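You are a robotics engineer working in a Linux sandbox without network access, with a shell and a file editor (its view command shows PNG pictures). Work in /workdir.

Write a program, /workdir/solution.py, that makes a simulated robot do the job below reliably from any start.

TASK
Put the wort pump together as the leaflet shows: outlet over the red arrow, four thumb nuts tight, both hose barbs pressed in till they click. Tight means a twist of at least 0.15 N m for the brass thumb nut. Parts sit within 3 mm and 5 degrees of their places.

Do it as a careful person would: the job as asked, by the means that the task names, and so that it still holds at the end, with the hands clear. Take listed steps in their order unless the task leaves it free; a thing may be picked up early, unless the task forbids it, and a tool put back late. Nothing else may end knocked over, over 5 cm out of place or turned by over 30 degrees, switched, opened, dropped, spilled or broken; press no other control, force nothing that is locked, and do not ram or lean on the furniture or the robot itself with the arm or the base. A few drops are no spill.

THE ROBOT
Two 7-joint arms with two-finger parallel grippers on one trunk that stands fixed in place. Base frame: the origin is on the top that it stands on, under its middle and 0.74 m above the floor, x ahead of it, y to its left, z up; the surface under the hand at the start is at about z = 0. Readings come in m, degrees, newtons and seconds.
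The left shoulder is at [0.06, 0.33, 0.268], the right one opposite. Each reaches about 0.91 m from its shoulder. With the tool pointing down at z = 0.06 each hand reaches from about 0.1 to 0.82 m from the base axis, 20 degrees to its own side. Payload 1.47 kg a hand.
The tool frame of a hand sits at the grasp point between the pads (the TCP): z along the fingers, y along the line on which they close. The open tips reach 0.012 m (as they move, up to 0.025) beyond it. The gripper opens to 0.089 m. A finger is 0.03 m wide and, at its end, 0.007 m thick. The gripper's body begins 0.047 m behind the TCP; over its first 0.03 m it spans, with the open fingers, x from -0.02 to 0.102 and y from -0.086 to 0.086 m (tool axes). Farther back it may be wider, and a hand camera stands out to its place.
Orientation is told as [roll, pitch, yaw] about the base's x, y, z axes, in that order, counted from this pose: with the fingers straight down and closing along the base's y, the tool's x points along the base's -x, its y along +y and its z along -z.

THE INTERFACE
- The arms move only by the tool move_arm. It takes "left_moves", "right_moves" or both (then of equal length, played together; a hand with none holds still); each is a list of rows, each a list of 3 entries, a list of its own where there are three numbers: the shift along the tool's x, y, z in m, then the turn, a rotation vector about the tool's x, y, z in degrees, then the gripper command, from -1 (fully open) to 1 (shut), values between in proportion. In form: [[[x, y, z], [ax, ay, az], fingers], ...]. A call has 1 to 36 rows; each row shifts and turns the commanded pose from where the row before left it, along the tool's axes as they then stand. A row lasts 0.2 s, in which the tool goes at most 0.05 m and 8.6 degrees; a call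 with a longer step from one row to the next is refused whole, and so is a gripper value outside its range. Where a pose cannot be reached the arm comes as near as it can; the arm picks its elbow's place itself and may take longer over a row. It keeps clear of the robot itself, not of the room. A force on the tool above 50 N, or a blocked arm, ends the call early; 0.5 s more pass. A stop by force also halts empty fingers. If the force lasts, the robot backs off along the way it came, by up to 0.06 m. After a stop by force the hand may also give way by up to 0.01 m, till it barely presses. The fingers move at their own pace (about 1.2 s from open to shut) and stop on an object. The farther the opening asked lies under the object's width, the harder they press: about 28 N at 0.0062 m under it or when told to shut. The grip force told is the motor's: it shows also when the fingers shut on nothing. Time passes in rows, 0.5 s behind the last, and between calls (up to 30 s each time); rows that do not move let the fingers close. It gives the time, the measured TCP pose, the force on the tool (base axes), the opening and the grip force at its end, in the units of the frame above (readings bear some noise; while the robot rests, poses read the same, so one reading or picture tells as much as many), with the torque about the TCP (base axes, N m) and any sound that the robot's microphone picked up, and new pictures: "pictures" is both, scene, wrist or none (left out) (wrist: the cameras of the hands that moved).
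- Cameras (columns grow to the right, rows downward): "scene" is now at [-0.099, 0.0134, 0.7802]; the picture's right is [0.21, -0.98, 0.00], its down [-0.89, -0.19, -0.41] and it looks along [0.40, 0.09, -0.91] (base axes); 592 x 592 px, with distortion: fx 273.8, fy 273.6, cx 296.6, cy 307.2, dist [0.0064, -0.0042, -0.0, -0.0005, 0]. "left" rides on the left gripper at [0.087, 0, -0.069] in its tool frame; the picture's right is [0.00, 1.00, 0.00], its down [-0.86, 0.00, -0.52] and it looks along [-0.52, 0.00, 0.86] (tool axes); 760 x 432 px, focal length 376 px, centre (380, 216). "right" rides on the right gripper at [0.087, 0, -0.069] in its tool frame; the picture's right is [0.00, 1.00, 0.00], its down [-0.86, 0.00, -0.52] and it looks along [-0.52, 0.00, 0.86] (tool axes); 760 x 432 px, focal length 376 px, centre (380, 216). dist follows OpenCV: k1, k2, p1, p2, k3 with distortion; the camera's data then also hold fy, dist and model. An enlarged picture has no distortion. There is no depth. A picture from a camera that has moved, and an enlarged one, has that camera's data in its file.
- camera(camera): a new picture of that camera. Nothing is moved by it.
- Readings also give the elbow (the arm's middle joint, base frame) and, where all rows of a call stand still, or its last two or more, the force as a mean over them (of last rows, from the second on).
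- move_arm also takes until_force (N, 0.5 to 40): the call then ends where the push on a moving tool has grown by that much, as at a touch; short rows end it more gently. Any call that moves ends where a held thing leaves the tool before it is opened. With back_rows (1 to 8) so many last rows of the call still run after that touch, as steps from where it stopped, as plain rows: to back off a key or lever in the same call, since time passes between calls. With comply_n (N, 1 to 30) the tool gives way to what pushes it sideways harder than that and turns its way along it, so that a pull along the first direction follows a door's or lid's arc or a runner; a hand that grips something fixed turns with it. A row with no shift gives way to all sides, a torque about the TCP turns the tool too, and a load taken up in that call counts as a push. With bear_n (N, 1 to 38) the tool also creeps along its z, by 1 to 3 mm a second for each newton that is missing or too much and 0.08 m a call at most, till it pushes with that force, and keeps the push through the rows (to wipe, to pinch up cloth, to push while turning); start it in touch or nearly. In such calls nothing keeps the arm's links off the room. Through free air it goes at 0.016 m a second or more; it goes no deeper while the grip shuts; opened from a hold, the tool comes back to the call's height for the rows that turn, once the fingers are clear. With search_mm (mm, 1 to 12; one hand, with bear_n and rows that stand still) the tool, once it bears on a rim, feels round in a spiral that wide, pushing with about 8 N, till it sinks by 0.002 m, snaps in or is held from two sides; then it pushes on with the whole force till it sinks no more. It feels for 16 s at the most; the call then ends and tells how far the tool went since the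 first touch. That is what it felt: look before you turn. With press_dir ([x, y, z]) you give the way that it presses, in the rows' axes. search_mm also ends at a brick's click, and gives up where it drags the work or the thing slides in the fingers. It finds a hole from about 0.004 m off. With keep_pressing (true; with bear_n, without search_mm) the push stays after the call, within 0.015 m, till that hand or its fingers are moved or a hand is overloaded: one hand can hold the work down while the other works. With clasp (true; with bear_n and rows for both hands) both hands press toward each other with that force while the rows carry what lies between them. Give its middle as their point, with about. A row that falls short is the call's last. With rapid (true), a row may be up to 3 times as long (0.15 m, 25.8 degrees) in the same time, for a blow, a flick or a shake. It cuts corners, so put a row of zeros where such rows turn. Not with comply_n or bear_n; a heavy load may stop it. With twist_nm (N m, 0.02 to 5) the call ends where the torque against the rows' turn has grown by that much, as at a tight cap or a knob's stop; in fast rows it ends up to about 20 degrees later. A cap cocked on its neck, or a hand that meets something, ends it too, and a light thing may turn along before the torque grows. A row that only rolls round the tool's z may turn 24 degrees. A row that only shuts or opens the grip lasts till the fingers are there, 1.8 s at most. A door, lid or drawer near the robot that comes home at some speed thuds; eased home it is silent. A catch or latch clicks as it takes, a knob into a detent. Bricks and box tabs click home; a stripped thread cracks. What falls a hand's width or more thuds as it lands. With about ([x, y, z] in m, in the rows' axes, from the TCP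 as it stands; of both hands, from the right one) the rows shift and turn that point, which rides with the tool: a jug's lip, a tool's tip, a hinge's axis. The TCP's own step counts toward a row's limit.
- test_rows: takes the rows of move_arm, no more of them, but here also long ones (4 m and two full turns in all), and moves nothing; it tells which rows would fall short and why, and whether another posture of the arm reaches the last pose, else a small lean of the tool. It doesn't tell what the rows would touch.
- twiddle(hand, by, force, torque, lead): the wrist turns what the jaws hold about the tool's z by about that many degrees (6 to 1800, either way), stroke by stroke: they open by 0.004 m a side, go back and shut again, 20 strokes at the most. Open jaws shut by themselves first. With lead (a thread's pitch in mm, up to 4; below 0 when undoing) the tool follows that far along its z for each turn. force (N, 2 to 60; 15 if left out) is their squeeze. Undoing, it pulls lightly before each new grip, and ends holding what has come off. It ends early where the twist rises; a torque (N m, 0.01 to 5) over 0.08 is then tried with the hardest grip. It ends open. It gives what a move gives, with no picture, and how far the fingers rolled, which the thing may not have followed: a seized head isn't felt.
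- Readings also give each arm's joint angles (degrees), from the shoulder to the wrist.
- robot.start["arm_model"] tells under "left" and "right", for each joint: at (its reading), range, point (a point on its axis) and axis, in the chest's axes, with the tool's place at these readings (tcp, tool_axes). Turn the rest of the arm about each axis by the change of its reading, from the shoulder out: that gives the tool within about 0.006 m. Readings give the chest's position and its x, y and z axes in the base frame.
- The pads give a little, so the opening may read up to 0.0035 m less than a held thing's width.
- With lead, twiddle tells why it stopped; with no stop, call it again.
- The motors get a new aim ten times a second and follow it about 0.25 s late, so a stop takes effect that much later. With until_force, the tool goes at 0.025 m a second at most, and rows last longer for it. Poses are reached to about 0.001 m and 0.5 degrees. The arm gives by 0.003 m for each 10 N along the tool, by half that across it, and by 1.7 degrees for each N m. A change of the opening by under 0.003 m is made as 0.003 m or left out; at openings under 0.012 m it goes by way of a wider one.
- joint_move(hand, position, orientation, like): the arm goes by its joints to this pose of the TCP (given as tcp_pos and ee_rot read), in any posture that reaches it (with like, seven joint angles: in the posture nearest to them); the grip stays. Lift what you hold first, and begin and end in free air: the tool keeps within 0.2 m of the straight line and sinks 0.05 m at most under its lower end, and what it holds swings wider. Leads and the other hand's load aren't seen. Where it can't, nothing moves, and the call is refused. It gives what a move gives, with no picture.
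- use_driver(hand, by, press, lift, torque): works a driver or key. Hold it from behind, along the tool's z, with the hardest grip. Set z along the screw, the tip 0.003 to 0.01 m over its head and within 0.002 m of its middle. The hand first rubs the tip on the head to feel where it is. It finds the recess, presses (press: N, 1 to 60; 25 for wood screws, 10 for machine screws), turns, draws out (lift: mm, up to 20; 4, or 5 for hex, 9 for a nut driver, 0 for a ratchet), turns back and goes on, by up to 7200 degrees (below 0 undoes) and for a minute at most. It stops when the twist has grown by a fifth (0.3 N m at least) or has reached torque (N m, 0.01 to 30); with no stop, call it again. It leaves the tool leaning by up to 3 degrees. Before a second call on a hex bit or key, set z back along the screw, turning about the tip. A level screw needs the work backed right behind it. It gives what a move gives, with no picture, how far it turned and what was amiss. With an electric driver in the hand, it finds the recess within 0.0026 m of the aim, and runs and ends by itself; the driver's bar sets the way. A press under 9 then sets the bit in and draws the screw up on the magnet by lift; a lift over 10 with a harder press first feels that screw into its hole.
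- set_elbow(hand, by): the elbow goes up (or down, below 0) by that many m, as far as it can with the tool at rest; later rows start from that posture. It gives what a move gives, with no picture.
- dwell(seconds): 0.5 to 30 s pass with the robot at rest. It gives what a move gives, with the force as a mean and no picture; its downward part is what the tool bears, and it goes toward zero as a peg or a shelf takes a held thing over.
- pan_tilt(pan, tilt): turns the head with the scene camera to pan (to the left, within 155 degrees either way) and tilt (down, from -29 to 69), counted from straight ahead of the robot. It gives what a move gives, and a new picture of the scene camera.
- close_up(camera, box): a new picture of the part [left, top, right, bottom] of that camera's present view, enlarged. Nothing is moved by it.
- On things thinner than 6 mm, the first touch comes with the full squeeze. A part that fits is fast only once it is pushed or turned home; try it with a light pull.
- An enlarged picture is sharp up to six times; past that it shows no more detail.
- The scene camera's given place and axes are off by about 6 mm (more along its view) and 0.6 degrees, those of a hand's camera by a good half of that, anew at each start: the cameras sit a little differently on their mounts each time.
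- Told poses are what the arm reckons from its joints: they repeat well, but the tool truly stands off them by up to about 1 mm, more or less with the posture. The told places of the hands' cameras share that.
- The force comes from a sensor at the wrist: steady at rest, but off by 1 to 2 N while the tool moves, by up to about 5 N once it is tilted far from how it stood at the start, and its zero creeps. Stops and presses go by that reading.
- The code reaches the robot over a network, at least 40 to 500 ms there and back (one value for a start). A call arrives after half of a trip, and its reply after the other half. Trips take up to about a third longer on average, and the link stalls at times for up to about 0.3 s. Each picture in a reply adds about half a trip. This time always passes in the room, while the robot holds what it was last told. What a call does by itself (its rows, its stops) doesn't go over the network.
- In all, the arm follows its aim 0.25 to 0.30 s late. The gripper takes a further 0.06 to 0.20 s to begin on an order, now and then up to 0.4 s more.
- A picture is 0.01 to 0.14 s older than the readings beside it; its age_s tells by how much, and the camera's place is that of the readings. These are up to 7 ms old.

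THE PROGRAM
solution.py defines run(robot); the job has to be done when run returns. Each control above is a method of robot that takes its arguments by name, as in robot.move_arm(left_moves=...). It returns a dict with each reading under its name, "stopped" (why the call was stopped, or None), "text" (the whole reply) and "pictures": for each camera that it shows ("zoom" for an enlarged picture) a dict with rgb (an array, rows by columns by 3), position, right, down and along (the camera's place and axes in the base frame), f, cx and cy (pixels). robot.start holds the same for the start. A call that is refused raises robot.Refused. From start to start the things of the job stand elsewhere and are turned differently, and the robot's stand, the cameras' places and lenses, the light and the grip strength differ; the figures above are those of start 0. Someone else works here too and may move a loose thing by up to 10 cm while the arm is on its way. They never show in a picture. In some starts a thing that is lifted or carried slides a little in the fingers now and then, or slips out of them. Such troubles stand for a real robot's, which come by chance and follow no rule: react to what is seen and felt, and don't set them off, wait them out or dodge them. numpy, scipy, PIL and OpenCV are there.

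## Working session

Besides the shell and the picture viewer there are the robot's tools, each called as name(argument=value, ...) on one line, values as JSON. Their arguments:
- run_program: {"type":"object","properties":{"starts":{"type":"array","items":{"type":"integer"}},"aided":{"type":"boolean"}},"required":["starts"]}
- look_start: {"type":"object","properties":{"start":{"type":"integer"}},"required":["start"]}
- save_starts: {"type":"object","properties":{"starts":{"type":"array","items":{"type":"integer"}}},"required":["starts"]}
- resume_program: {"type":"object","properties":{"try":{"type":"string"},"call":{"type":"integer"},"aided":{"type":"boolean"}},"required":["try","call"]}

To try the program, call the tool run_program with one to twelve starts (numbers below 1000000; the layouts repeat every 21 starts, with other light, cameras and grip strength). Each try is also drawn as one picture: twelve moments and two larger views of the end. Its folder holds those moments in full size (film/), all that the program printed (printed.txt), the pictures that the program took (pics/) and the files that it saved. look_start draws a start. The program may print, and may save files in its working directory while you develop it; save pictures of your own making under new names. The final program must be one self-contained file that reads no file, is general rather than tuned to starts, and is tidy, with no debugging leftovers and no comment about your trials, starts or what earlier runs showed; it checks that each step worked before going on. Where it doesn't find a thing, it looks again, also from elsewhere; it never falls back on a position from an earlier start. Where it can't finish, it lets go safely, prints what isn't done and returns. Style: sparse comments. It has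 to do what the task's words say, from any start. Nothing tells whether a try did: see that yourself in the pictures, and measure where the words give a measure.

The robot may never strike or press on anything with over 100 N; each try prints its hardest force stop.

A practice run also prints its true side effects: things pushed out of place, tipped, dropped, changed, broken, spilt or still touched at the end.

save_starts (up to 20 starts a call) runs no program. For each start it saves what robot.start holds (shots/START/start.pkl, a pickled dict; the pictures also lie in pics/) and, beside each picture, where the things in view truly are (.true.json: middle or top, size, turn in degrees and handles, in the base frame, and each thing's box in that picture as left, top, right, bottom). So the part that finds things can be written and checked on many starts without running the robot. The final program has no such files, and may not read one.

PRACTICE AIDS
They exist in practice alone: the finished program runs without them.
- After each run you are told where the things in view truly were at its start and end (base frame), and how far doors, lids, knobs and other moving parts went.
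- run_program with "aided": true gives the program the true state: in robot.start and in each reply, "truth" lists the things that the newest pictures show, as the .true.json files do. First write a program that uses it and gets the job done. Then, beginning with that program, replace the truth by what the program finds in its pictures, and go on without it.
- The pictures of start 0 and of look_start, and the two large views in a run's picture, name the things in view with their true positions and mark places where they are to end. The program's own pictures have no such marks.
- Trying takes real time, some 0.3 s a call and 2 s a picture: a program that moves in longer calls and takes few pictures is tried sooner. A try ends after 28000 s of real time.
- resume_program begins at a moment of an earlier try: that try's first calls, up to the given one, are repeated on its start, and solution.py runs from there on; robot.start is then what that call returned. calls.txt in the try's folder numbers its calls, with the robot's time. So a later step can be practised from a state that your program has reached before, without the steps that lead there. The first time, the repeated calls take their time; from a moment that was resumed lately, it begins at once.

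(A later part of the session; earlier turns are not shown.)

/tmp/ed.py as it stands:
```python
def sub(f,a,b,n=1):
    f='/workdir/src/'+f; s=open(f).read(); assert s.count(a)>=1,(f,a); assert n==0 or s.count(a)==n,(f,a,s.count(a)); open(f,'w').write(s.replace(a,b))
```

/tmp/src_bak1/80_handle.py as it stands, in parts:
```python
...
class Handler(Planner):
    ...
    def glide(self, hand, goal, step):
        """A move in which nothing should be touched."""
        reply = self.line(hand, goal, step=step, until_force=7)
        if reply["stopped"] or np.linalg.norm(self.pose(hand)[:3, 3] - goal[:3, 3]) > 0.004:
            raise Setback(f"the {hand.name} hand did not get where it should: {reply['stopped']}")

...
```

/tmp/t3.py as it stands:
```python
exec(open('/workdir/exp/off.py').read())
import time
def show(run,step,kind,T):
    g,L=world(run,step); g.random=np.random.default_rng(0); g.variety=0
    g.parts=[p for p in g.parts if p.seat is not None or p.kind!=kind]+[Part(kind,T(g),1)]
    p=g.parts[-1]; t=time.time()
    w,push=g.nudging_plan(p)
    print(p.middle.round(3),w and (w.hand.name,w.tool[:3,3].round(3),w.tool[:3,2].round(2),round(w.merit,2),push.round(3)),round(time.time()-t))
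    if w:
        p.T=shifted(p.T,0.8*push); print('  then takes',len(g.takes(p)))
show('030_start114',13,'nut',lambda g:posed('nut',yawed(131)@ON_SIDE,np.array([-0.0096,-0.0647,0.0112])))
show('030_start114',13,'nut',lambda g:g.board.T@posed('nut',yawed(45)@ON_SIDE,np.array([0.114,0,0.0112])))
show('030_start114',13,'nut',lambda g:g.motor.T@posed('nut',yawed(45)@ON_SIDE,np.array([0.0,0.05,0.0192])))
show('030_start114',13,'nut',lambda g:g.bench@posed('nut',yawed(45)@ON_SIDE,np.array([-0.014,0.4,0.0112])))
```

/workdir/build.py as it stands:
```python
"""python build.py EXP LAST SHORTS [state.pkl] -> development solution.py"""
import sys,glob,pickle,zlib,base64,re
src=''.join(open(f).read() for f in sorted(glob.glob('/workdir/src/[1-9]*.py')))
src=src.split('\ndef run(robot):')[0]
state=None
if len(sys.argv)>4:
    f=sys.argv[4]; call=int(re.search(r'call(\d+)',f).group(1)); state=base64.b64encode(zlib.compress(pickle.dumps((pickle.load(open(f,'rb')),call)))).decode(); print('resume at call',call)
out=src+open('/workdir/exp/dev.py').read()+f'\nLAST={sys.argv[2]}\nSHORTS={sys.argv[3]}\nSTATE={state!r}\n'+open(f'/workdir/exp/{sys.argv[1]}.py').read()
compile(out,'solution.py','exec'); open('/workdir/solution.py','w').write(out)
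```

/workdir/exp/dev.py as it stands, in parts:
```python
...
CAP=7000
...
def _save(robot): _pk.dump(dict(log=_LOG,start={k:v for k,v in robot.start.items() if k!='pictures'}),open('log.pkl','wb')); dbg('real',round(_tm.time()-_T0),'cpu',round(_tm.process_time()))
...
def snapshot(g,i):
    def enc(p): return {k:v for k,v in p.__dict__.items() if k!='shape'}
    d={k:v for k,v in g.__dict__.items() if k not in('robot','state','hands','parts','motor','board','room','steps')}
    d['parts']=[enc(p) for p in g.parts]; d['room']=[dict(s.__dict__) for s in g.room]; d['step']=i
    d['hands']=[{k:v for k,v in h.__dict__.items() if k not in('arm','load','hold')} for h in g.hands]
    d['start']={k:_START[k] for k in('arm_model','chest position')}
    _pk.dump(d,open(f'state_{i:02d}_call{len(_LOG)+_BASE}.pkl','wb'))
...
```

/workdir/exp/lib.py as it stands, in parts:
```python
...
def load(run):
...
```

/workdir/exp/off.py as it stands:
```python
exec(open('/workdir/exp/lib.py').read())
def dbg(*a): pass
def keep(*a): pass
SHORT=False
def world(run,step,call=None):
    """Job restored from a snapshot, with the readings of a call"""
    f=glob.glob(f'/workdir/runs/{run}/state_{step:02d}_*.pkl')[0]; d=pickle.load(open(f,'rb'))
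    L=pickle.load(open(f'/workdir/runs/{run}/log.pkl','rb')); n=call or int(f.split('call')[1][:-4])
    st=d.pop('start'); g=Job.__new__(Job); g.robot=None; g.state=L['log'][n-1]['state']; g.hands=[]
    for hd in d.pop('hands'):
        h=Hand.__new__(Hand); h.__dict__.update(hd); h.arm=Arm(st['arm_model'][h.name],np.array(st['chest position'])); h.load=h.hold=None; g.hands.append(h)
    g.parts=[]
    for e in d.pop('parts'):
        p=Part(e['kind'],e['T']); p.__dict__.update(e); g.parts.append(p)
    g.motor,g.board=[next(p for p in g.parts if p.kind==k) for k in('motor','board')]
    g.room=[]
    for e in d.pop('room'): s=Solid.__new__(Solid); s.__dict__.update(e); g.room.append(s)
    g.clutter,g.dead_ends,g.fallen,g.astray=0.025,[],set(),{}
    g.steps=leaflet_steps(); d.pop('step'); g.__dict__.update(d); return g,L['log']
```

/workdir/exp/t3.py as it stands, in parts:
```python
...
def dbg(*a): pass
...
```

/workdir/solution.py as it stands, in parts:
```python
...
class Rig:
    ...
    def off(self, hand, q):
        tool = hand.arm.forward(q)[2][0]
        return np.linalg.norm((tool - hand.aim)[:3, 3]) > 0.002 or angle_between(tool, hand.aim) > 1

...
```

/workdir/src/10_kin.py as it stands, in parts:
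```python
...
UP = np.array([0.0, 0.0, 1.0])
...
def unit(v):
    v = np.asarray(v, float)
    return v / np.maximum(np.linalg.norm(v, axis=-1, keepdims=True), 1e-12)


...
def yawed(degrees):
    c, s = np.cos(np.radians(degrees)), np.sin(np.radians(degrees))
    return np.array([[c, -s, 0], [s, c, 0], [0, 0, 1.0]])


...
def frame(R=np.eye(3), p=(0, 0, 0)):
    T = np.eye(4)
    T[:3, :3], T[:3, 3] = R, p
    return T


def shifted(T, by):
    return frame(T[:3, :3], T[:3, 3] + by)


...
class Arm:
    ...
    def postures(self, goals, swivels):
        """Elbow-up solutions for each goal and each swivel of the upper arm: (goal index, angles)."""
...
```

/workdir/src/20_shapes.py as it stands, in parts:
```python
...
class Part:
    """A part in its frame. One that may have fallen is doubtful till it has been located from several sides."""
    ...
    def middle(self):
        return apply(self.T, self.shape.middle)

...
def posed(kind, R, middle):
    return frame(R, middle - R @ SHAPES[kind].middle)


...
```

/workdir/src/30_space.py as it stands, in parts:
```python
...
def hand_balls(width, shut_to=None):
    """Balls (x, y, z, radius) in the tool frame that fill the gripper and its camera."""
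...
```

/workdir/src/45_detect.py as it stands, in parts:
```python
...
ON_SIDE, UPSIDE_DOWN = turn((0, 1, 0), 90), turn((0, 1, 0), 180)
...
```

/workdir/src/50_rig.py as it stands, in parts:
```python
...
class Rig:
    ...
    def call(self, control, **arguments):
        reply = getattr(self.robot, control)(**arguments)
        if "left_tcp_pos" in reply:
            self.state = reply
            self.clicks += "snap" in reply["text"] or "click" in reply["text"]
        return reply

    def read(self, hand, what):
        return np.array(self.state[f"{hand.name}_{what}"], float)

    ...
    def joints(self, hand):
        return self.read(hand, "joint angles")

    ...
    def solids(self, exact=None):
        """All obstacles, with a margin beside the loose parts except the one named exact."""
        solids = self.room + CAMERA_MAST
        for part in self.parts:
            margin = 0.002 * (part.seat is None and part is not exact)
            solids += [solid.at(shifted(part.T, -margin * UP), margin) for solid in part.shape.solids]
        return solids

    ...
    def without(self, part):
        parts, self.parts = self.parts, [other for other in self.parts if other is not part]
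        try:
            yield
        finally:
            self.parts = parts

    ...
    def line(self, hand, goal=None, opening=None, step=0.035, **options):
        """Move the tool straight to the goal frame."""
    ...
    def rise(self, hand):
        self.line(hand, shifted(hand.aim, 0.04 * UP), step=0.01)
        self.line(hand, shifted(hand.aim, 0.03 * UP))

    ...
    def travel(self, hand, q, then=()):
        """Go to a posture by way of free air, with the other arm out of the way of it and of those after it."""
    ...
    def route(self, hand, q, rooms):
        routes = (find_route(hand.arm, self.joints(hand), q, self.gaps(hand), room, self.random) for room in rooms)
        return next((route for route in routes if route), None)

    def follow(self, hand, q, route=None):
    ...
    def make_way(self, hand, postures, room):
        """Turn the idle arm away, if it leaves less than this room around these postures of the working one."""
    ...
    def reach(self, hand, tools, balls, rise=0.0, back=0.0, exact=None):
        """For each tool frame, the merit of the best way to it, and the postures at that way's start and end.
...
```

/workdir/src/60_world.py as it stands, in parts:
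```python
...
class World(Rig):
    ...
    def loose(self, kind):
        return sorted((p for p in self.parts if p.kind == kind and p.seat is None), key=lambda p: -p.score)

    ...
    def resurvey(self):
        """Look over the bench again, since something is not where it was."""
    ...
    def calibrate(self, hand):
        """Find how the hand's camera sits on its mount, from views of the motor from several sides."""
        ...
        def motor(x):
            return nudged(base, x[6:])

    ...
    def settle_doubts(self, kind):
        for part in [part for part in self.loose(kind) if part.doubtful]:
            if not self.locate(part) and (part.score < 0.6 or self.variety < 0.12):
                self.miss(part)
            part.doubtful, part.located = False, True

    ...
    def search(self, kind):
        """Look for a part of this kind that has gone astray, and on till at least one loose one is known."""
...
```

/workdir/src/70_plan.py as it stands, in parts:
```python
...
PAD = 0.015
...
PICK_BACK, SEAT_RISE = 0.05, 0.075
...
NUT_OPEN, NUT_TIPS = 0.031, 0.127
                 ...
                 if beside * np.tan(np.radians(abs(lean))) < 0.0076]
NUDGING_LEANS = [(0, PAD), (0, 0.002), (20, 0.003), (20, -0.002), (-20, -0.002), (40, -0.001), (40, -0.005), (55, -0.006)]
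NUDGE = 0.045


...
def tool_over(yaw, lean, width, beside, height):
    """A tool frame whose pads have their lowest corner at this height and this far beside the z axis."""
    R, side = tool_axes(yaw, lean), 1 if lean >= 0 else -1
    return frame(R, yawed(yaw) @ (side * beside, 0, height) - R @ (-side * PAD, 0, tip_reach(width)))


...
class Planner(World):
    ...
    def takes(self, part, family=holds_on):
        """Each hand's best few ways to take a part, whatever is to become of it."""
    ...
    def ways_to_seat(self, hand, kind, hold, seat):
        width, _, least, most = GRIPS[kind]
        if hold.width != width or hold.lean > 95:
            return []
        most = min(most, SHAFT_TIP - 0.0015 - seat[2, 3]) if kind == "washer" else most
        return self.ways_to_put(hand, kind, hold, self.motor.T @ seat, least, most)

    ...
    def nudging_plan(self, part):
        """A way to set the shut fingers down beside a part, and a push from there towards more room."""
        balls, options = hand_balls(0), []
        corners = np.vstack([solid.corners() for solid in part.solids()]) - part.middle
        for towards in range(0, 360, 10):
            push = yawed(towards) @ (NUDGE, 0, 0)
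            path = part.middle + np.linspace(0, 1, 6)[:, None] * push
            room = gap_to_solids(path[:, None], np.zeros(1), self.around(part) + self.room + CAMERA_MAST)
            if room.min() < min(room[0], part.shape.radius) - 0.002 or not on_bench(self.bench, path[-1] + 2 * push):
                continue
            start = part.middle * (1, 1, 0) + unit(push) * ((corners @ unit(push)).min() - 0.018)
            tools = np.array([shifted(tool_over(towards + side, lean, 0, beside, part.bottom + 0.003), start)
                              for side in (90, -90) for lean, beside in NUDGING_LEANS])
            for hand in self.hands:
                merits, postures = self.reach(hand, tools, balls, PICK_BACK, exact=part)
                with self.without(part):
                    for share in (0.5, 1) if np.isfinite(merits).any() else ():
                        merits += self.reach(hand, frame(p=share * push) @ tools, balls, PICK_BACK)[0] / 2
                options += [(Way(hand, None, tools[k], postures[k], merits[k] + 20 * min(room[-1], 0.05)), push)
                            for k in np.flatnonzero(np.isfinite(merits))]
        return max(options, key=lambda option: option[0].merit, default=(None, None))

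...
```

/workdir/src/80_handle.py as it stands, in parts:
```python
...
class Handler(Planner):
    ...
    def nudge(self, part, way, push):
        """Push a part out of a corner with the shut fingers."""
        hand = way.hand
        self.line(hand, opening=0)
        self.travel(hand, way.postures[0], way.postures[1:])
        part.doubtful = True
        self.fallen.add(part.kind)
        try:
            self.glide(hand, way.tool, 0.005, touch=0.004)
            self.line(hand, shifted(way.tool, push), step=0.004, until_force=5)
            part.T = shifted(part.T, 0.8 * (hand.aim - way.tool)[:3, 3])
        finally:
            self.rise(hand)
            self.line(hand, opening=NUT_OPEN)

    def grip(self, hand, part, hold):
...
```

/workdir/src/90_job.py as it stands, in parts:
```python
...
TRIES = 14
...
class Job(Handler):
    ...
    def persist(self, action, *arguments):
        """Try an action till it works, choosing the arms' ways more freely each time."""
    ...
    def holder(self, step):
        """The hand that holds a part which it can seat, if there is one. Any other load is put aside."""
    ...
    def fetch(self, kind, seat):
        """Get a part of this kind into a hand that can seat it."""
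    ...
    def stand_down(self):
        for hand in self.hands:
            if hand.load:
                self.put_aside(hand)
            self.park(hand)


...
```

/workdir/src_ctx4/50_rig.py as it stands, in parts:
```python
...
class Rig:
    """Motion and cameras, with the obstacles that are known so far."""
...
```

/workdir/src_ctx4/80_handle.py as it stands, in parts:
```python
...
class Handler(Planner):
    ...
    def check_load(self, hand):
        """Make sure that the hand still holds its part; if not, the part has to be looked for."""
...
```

```bash
cd /workdir; cat > /tmp/e6.py <<'EOF'
exec(open('/tmp/ed.py').read())
sub('70_plan.py','self.reach(hand, tools, balls, PICK_BACK, exact=part)','self.reach(hand, tools, balls, NUDGE_RISE, PICK_BACK, part)')
sub('70_plan.py','frame(p=share * push) @ tools, balls, PICK_BACK)[0] / 2','frame(p=share * push) @ tools, balls, NUDGE_RISE, PICK_BACK)[0] / 2')
sub('70_plan.py','NUDGE = 0.045\n','NUDGE, NUDGE_RISE = 0.045, 0.015\n')
sub('80_handle.py','''            self.glide(hand, way.tool, 0.005, touch=0.004)
''','''            self.glide(hand, shifted(way.tool, NUDGE_RISE * UP), 0.005)
            self.glide(hand, way.tool, 0.004, touch=0.004)
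''')
sub('80_handle.py','''            self.rise(hand)
            self.line(hand, opening=NUT_OPEN)
''','''            self.line(hand, shifted(hand.aim, NUDGE_RISE * UP) @ frame(p=(0, 0, -PICK_BACK)), step=0.015)
            self.line(hand, opening=NUT_OPEN)
''')
EOF
python /tmp/e6.py;  python /tmp/t3.py
cat > exp/e8.py <<'EOF'
SHORT=True; TRIES=7; CAP=3900
def run(robot):
    global _START
    _START=robot.start; res=[]
    try:
        g=Job(robot); g.persist(g.survey)
        rng=np.random.default_rng(int(abs(g.motor.T[0,3])*1e6))
        small=[2,3,3,5,6,11,11,15,16,1]; rng.shuffle(small)
        order=[10,0,int(small[0]),int(small[1]),int(small[2]),int(small[3])]; rng.shuffle(order)
        for n,i in enumerate(order):
            s=g.steps[i]; g.dead_ends=[]; dbg('=== step',n,s.kind,'real',round(_tm.time()-_T0)); snapshot(g,n)
            def get():
                if g.stale: g.resurvey()
                return g.holder(s) or g.fetch(s.kind,s.rest)
            try:
                hand=g.persist(get)
                if s.kind in('washer','sleeve','nut'): g.parts=[p for p in g.parts if p.kind!=s.kind]; 
                w=g.ways_to_seat(hand,s.kind,hand.hold,s.rest)[0]; q0=g.joints(hand)
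                real=Rig.check_load; share=rng.uniform(0.15,1.0); total=np.linalg.norm((w.tool-hand.aim)[:2,3]); start=hand.aim[:2,3].copy()
                def chk(self,h):
                    if h.load and np.linalg.norm(h.aim[:2,3]-start)>share*total-0.002:
                        dbg('DROP',s.kind,h.aim[:3,3].round(3),round(h.hold.lean)); self.line(h,opening=h.hold.width+0.008); self.call('dwell',seconds=1.0)
                    real(self,h)
                others=[]
                Rig.check_load=chk
                try:
                    if s.kind in('washer','sleeve','nut'):
                        import pickle
                        d=pickle.load(open(sorted(__import__('glob').glob(f'state_{n:02d}_*'))[0],'rb'))
                        for e in d['parts']:
                            if e['kind']==s.kind and np.linalg.norm(e['T'][:3,3]-hand.load.T[:3,3])>0.02:
                                p=Part(e['kind'],e['T']); p.__dict__.update(e); others.append(p)
                        g.parts+=others
                    g.travel(hand,w.postures[0],w.postures[1:]); share=0; g.check_load(hand)
                except Setback as why: dbg('dropped:',why)
                finally: Rig.check_load=real
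                t=_tm.time(); loose=Job.loose
                fixed=[p.middle.copy() for p in others]
                Job.loose=lambda self,kind: [p for p in loose(self,kind) if _tb.extract_stack()[-2].name not in('fetch','search') or kind!=s.kind or all(np.linalg.norm(p.middle-m)>0.02 for m in fixed)]
                try: hand=g.persist(get)
                finally: Job.loose=loose
                g.persist(g.put_aside,hand); res.append((s.kind,round(_tm.time()-t))); dbg('RECOVERED',res[-1])
            except Exception as why:
                res.append((s.kind,'FAIL',str(why)[:40])); dbg('FAILED',_tb.format_exc()); snapshot(g,20+n)
                g.astray.pop(s.kind,None)
                for h in g.hands:
                    if h.load: g.line(h,opening=0.08); h.load=h.hold=None
        g.stand_down()
    except (Exception,Cap): dbg(_tb.format_exc()); print('ERR')
    print(res); _save(robot)
EOF
python build.py e8 17 '[]'
```

```text
[-0.01  -0.065  0.011] None 0
[ 0.406 -0.274  0.011] ('left', array([ 0.437, -0.266,  0.028]), array([ 0.,  0., -1.]), np.float64(1.74), array([-0.044,  0.008,  0.   ])) 1
  then takes 6
[ 0.304 -0.015  0.019] None 1
[0.775 0.285 0.011] None 0
```

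```bash
cd /workdir; cat > /tmp/t4.py <<'EOF'
exec(open('/workdir/exp/off.py').read())
g,L=world('030_start114',13); g.random=np.random.default_rng(0); g.variety=0
for T in (g.motor.T@posed('nut',yawed(45)@ON_SIDE,np.array([0.0,0.05,0.0192])),):
  part=Part('nut',T,1); g.parts=[p for p in g.parts if p.seat is not None or p.kind!='nut']+[part]
  balls=hand_balls(0)
  corners = np.vstack([solid.corners() for solid in part.solids()]) - part.middle
  for towards in (160,170,310,320,330):
    push = yawed(towards) @ (NUDGE, 0, 0)
    start = part.middle * (1, 1, 0) + unit(push) * ((corners @ unit(push)).min() - 0.018)
    tools = np.array([shifted(tool_over(towards + side, lean, 0, beside, part.bottom + 0.003), start) for side in (90, -90) for lean, beside in NUDGING_LEANS])
    with g.without(part):
      print(towards,[[np.isfinite(g.reach(h,frame(p=sh*push)@tools,balls,0.015,0.05,exact=part)[0]).sum() for h in g.hands] for sh in (0,0.25,0.5,0.75,1)])
EOF
python /tmp/t4.py
```

```text
160 [[np.int64(3), np.int64(3)], [np.int64(0), np.int64(0)], [np.int64(0), np.int64(0)], [np.int64(0), np.int64(0)], [np.int64(0), np.int64(0)]]
170 [[np.int64(3), np.int64(3)], [np.int64(2), np.int64(2)], [np.int64(0), np.int64(0)], [np.int64(0), np.int64(0)], [np.int64(0), np.int64(0)]]
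310 [[np.int64(3), np.int64(3)], [np.int64(3), np.int64(3)], [np.int64(0), np.int64(0)], [np.int64(0), np.int64(0)], [np.int64(0), np.int64(0)]]
320 [[np.int64(3), np.int64(3)], [np.int64(0), np.int64(0)], [np.int64(0), np.int64(0)], [np.int64(0), np.int64(0)], [np.int64(0), np.int64(0)]]
330 [[np.int64(2), np.int64(1)], [np.int64(0), np.int64(0)], [np.int64(0), np.int64(0)], [np.int64(0), np.int64(0)], [np.int64(0), np.int64(0)]]
```

```bash
cd /workdir; cat > /tmp/e7.py <<'EOF'
exec(open('/tmp/ed.py').read())
sub('70_plan.py','''NUDGING_LEANS = [(0, PAD), (0, 0.002), (20, 0.003), (20, -0.002), (-20, -0.002), (40, -0.001), (40, -0.005), (55, -0.006)]''','''NUDGING_LEANS = [(0, PAD), *product((0, 20, -20, 40, -36, 55, 64), (0.002, -0.002, -0.007))]''')
EOF
python /tmp/e7.py;  python /tmp/t3.py
cat > /tmp/t5.py <<'EOF'
exec(open('/workdir/exp/off.py').read())
import time
g,L=world('030_start114',13); g.random=np.random.default_rng(0); g.variety=0
for (x,y) in ((0,0.05),(0.052,0.0),(0.04,0.04),(0.0,-0.074),(-0.06,0.02)):
  for R,z in ((np.eye(3),0.008),(yawed(45)@ON_SIDE,0.0112),(ON_SIDE,0.0112)):
    part=Part('nut',g.motor.T@posed('nut',R,np.array([x,y,z+0.008*(abs(y)<0.06)])),1); g.parts=[p for p in g.parts if p.seat is not None or p.kind!='nut']+[part]
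    t=time.time(); n=len(g.takes(part)); print(x,y,round(part.tilt),n,n or g.nudging_plan(part)[1],round(time.time()-t),flush=True)
EOF
timeout 550 python /tmp/t5.py
```

```text
[-0.01  -0.065  0.011] None 1
[ 0.406 -0.274  0.011] ('left', array([ 0.441, -0.263,  0.028]), array([ 0.,  0., -1.]), np.float64(1.9), array([-0.042,  0.015,  0.   ])) 2
  then takes 6
[ 0.304 -0.015  0.019] ('left', array([ 0.339, -0.022,  0.036]), array([-0.58, -0.69, -0.44]), np.float64(1.48), array([-0.034,  0.029,  0.   ])) 2
  then takes 6
[0.775 0.285 0.011] None 1
0 0.05 0 5 5 0
0 0.05 90 0 [-0.034472    0.02892544  0.        ] 17
0 0.05 90 6 6 15
0.052 0.0 0 6 6 0
0.052 0.0 90 0 [0.0225     0.03897114 0.        ] 17
0.052 0.0 90 6 6 1
0.04 0.04 0 6 6 0
0.04 0.04 90 6 6 1
0.04 0.04 90 1 1 1
0.0 -0.074 0 5 5 0
0.0 -0.074 90 6 6 15
0.0 -0.074 90 3 3 15
-0.06 0.02 0 6 6 1
-0.06 0.02 90 1 1 1
-0.06 0.02 90 3 3 1
```

```bash
cd /workdir; cat > exp/e8.py <<'EOF'
SHORT=True; TRIES=7; CAP=3600
def run(robot):
    global _START
    _START=robot.start; res=[]
    try:
        g=Job(robot); g.persist(g.survey)
        rng=np.random.default_rng(int(abs(g.motor.T[0,3])*1e6))
        small=[2,3,3,5,6,11,15,16,1]; rng.shuffle(small)
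        order=[10,0,11,int(small[0]),int(small[1]),int(small[2])]; rng.shuffle(order)
        if rng.random()<0.4:
            try:
                kind=['nut','red barb'][rng.integers(2)]; g.search(kind); p=g.loose(kind)[0]; way,push=g.nudging_plan(p); dbg('NUDGE',kind,p.middle.round(3),push.round(3))
                if not way.hand.calibrated: g.calibrate(way.hand)
                g.nudge(p,way,push); g.settle_doubts(kind); res.append(('nudge',p in g.parts))
            except Exception: dbg('NUDGE FAILED',_tb.format_exc()); res.append('nudge failed')
        for n,i in enumerate(order):
            s=g.steps[i]; g.dead_ends=[]; dbg('=== step',n,s.kind,'real',round(_tm.time()-_T0)); snapshot(g,n)
            def get():
                if g.stale: g.resurvey()
                return g.holder(s) or g.fetch(s.kind,s.rest)
            try:
                hand=g.persist(get)
                fixed=[p.middle.copy() for p in g.loose(s.kind)]
                w=g.ways_to_seat(hand,s.kind,hand.hold,s.rest)[0]
                real=Rig.check_load; share=rng.uniform(0.1,0.9); total=np.linalg.norm((w.tool-hand.aim)[:2,3]); start=hand.aim[:2,3].copy()
                def chk(self,h):
                    if h.load and (not share or np.linalg.norm(h.aim[:2,3]-start)>share*total-0.002):
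                        dbg('DROP',s.kind,h.aim[:3,3].round(3),round(h.hold.lean)); self.line(h,opening=h.hold.width+0.008); self.call('dwell',seconds=1.0)
                    real(self,h)
                Rig.check_load=chk
                try:
                    q0=g.joints(hand); route=g.route(hand,w.postures[0],(0.025,))
                    if route and len(route)==1: q=q0+share*(w.postures[0]-q0); share=1e3; g.make_way(hand,[q,w.postures[0]],0.09); g.follow(hand,q)
                    else: g.travel(hand,w.postures[0],w.postures[1:])
                    share=0; g.check_load(hand)
                except Setback as why: dbg('dropped:',why)
                finally: Rig.check_load=real
                t=_tm.time(); loose=Job.loose
                Job.loose=lambda self,kind: [p for p in loose(self,kind) if __import__('sys')._getframe(1).f_code.co_name not in('fetch','search') or kind!=s.kind or all(np.linalg.norm(p.middle-m)>0.02 for m in fixed)]
                try: hand=g.persist(get)
                finally: Job.loose=loose
                g.persist(g.put_aside,hand); res.append((s.kind,round(_tm.time()-t))); dbg('RECOVERED',res[-1])
            except Exception as why:
                res.append((s.kind,'FAIL',str(why)[:40])); dbg('FAILED',_tb.format_exc()); snapshot(g,20+n)
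                g.astray.pop(s.kind,None)
                for h in g.hands:
                    if h.load: g.line(h,opening=0.08); h.load=h.hold=None
        g.stand_down()
    except (Exception,Cap): dbg(_tb.format_exc()); print('ERR')
    print(res); _save(robot)
EOF
python - <<'EOF'
import sys
def f():
    return [sys._getframe(1).f_code.co_name for _ in (1,)]
def caller(): return f()
print(caller(), sys.version)
EOF
python build.py e8 17 '[]'
```

```text
['caller'] 3.13.15 (main, Aug  5 2026, 12:25:43) [GCC 15.3.0]
```

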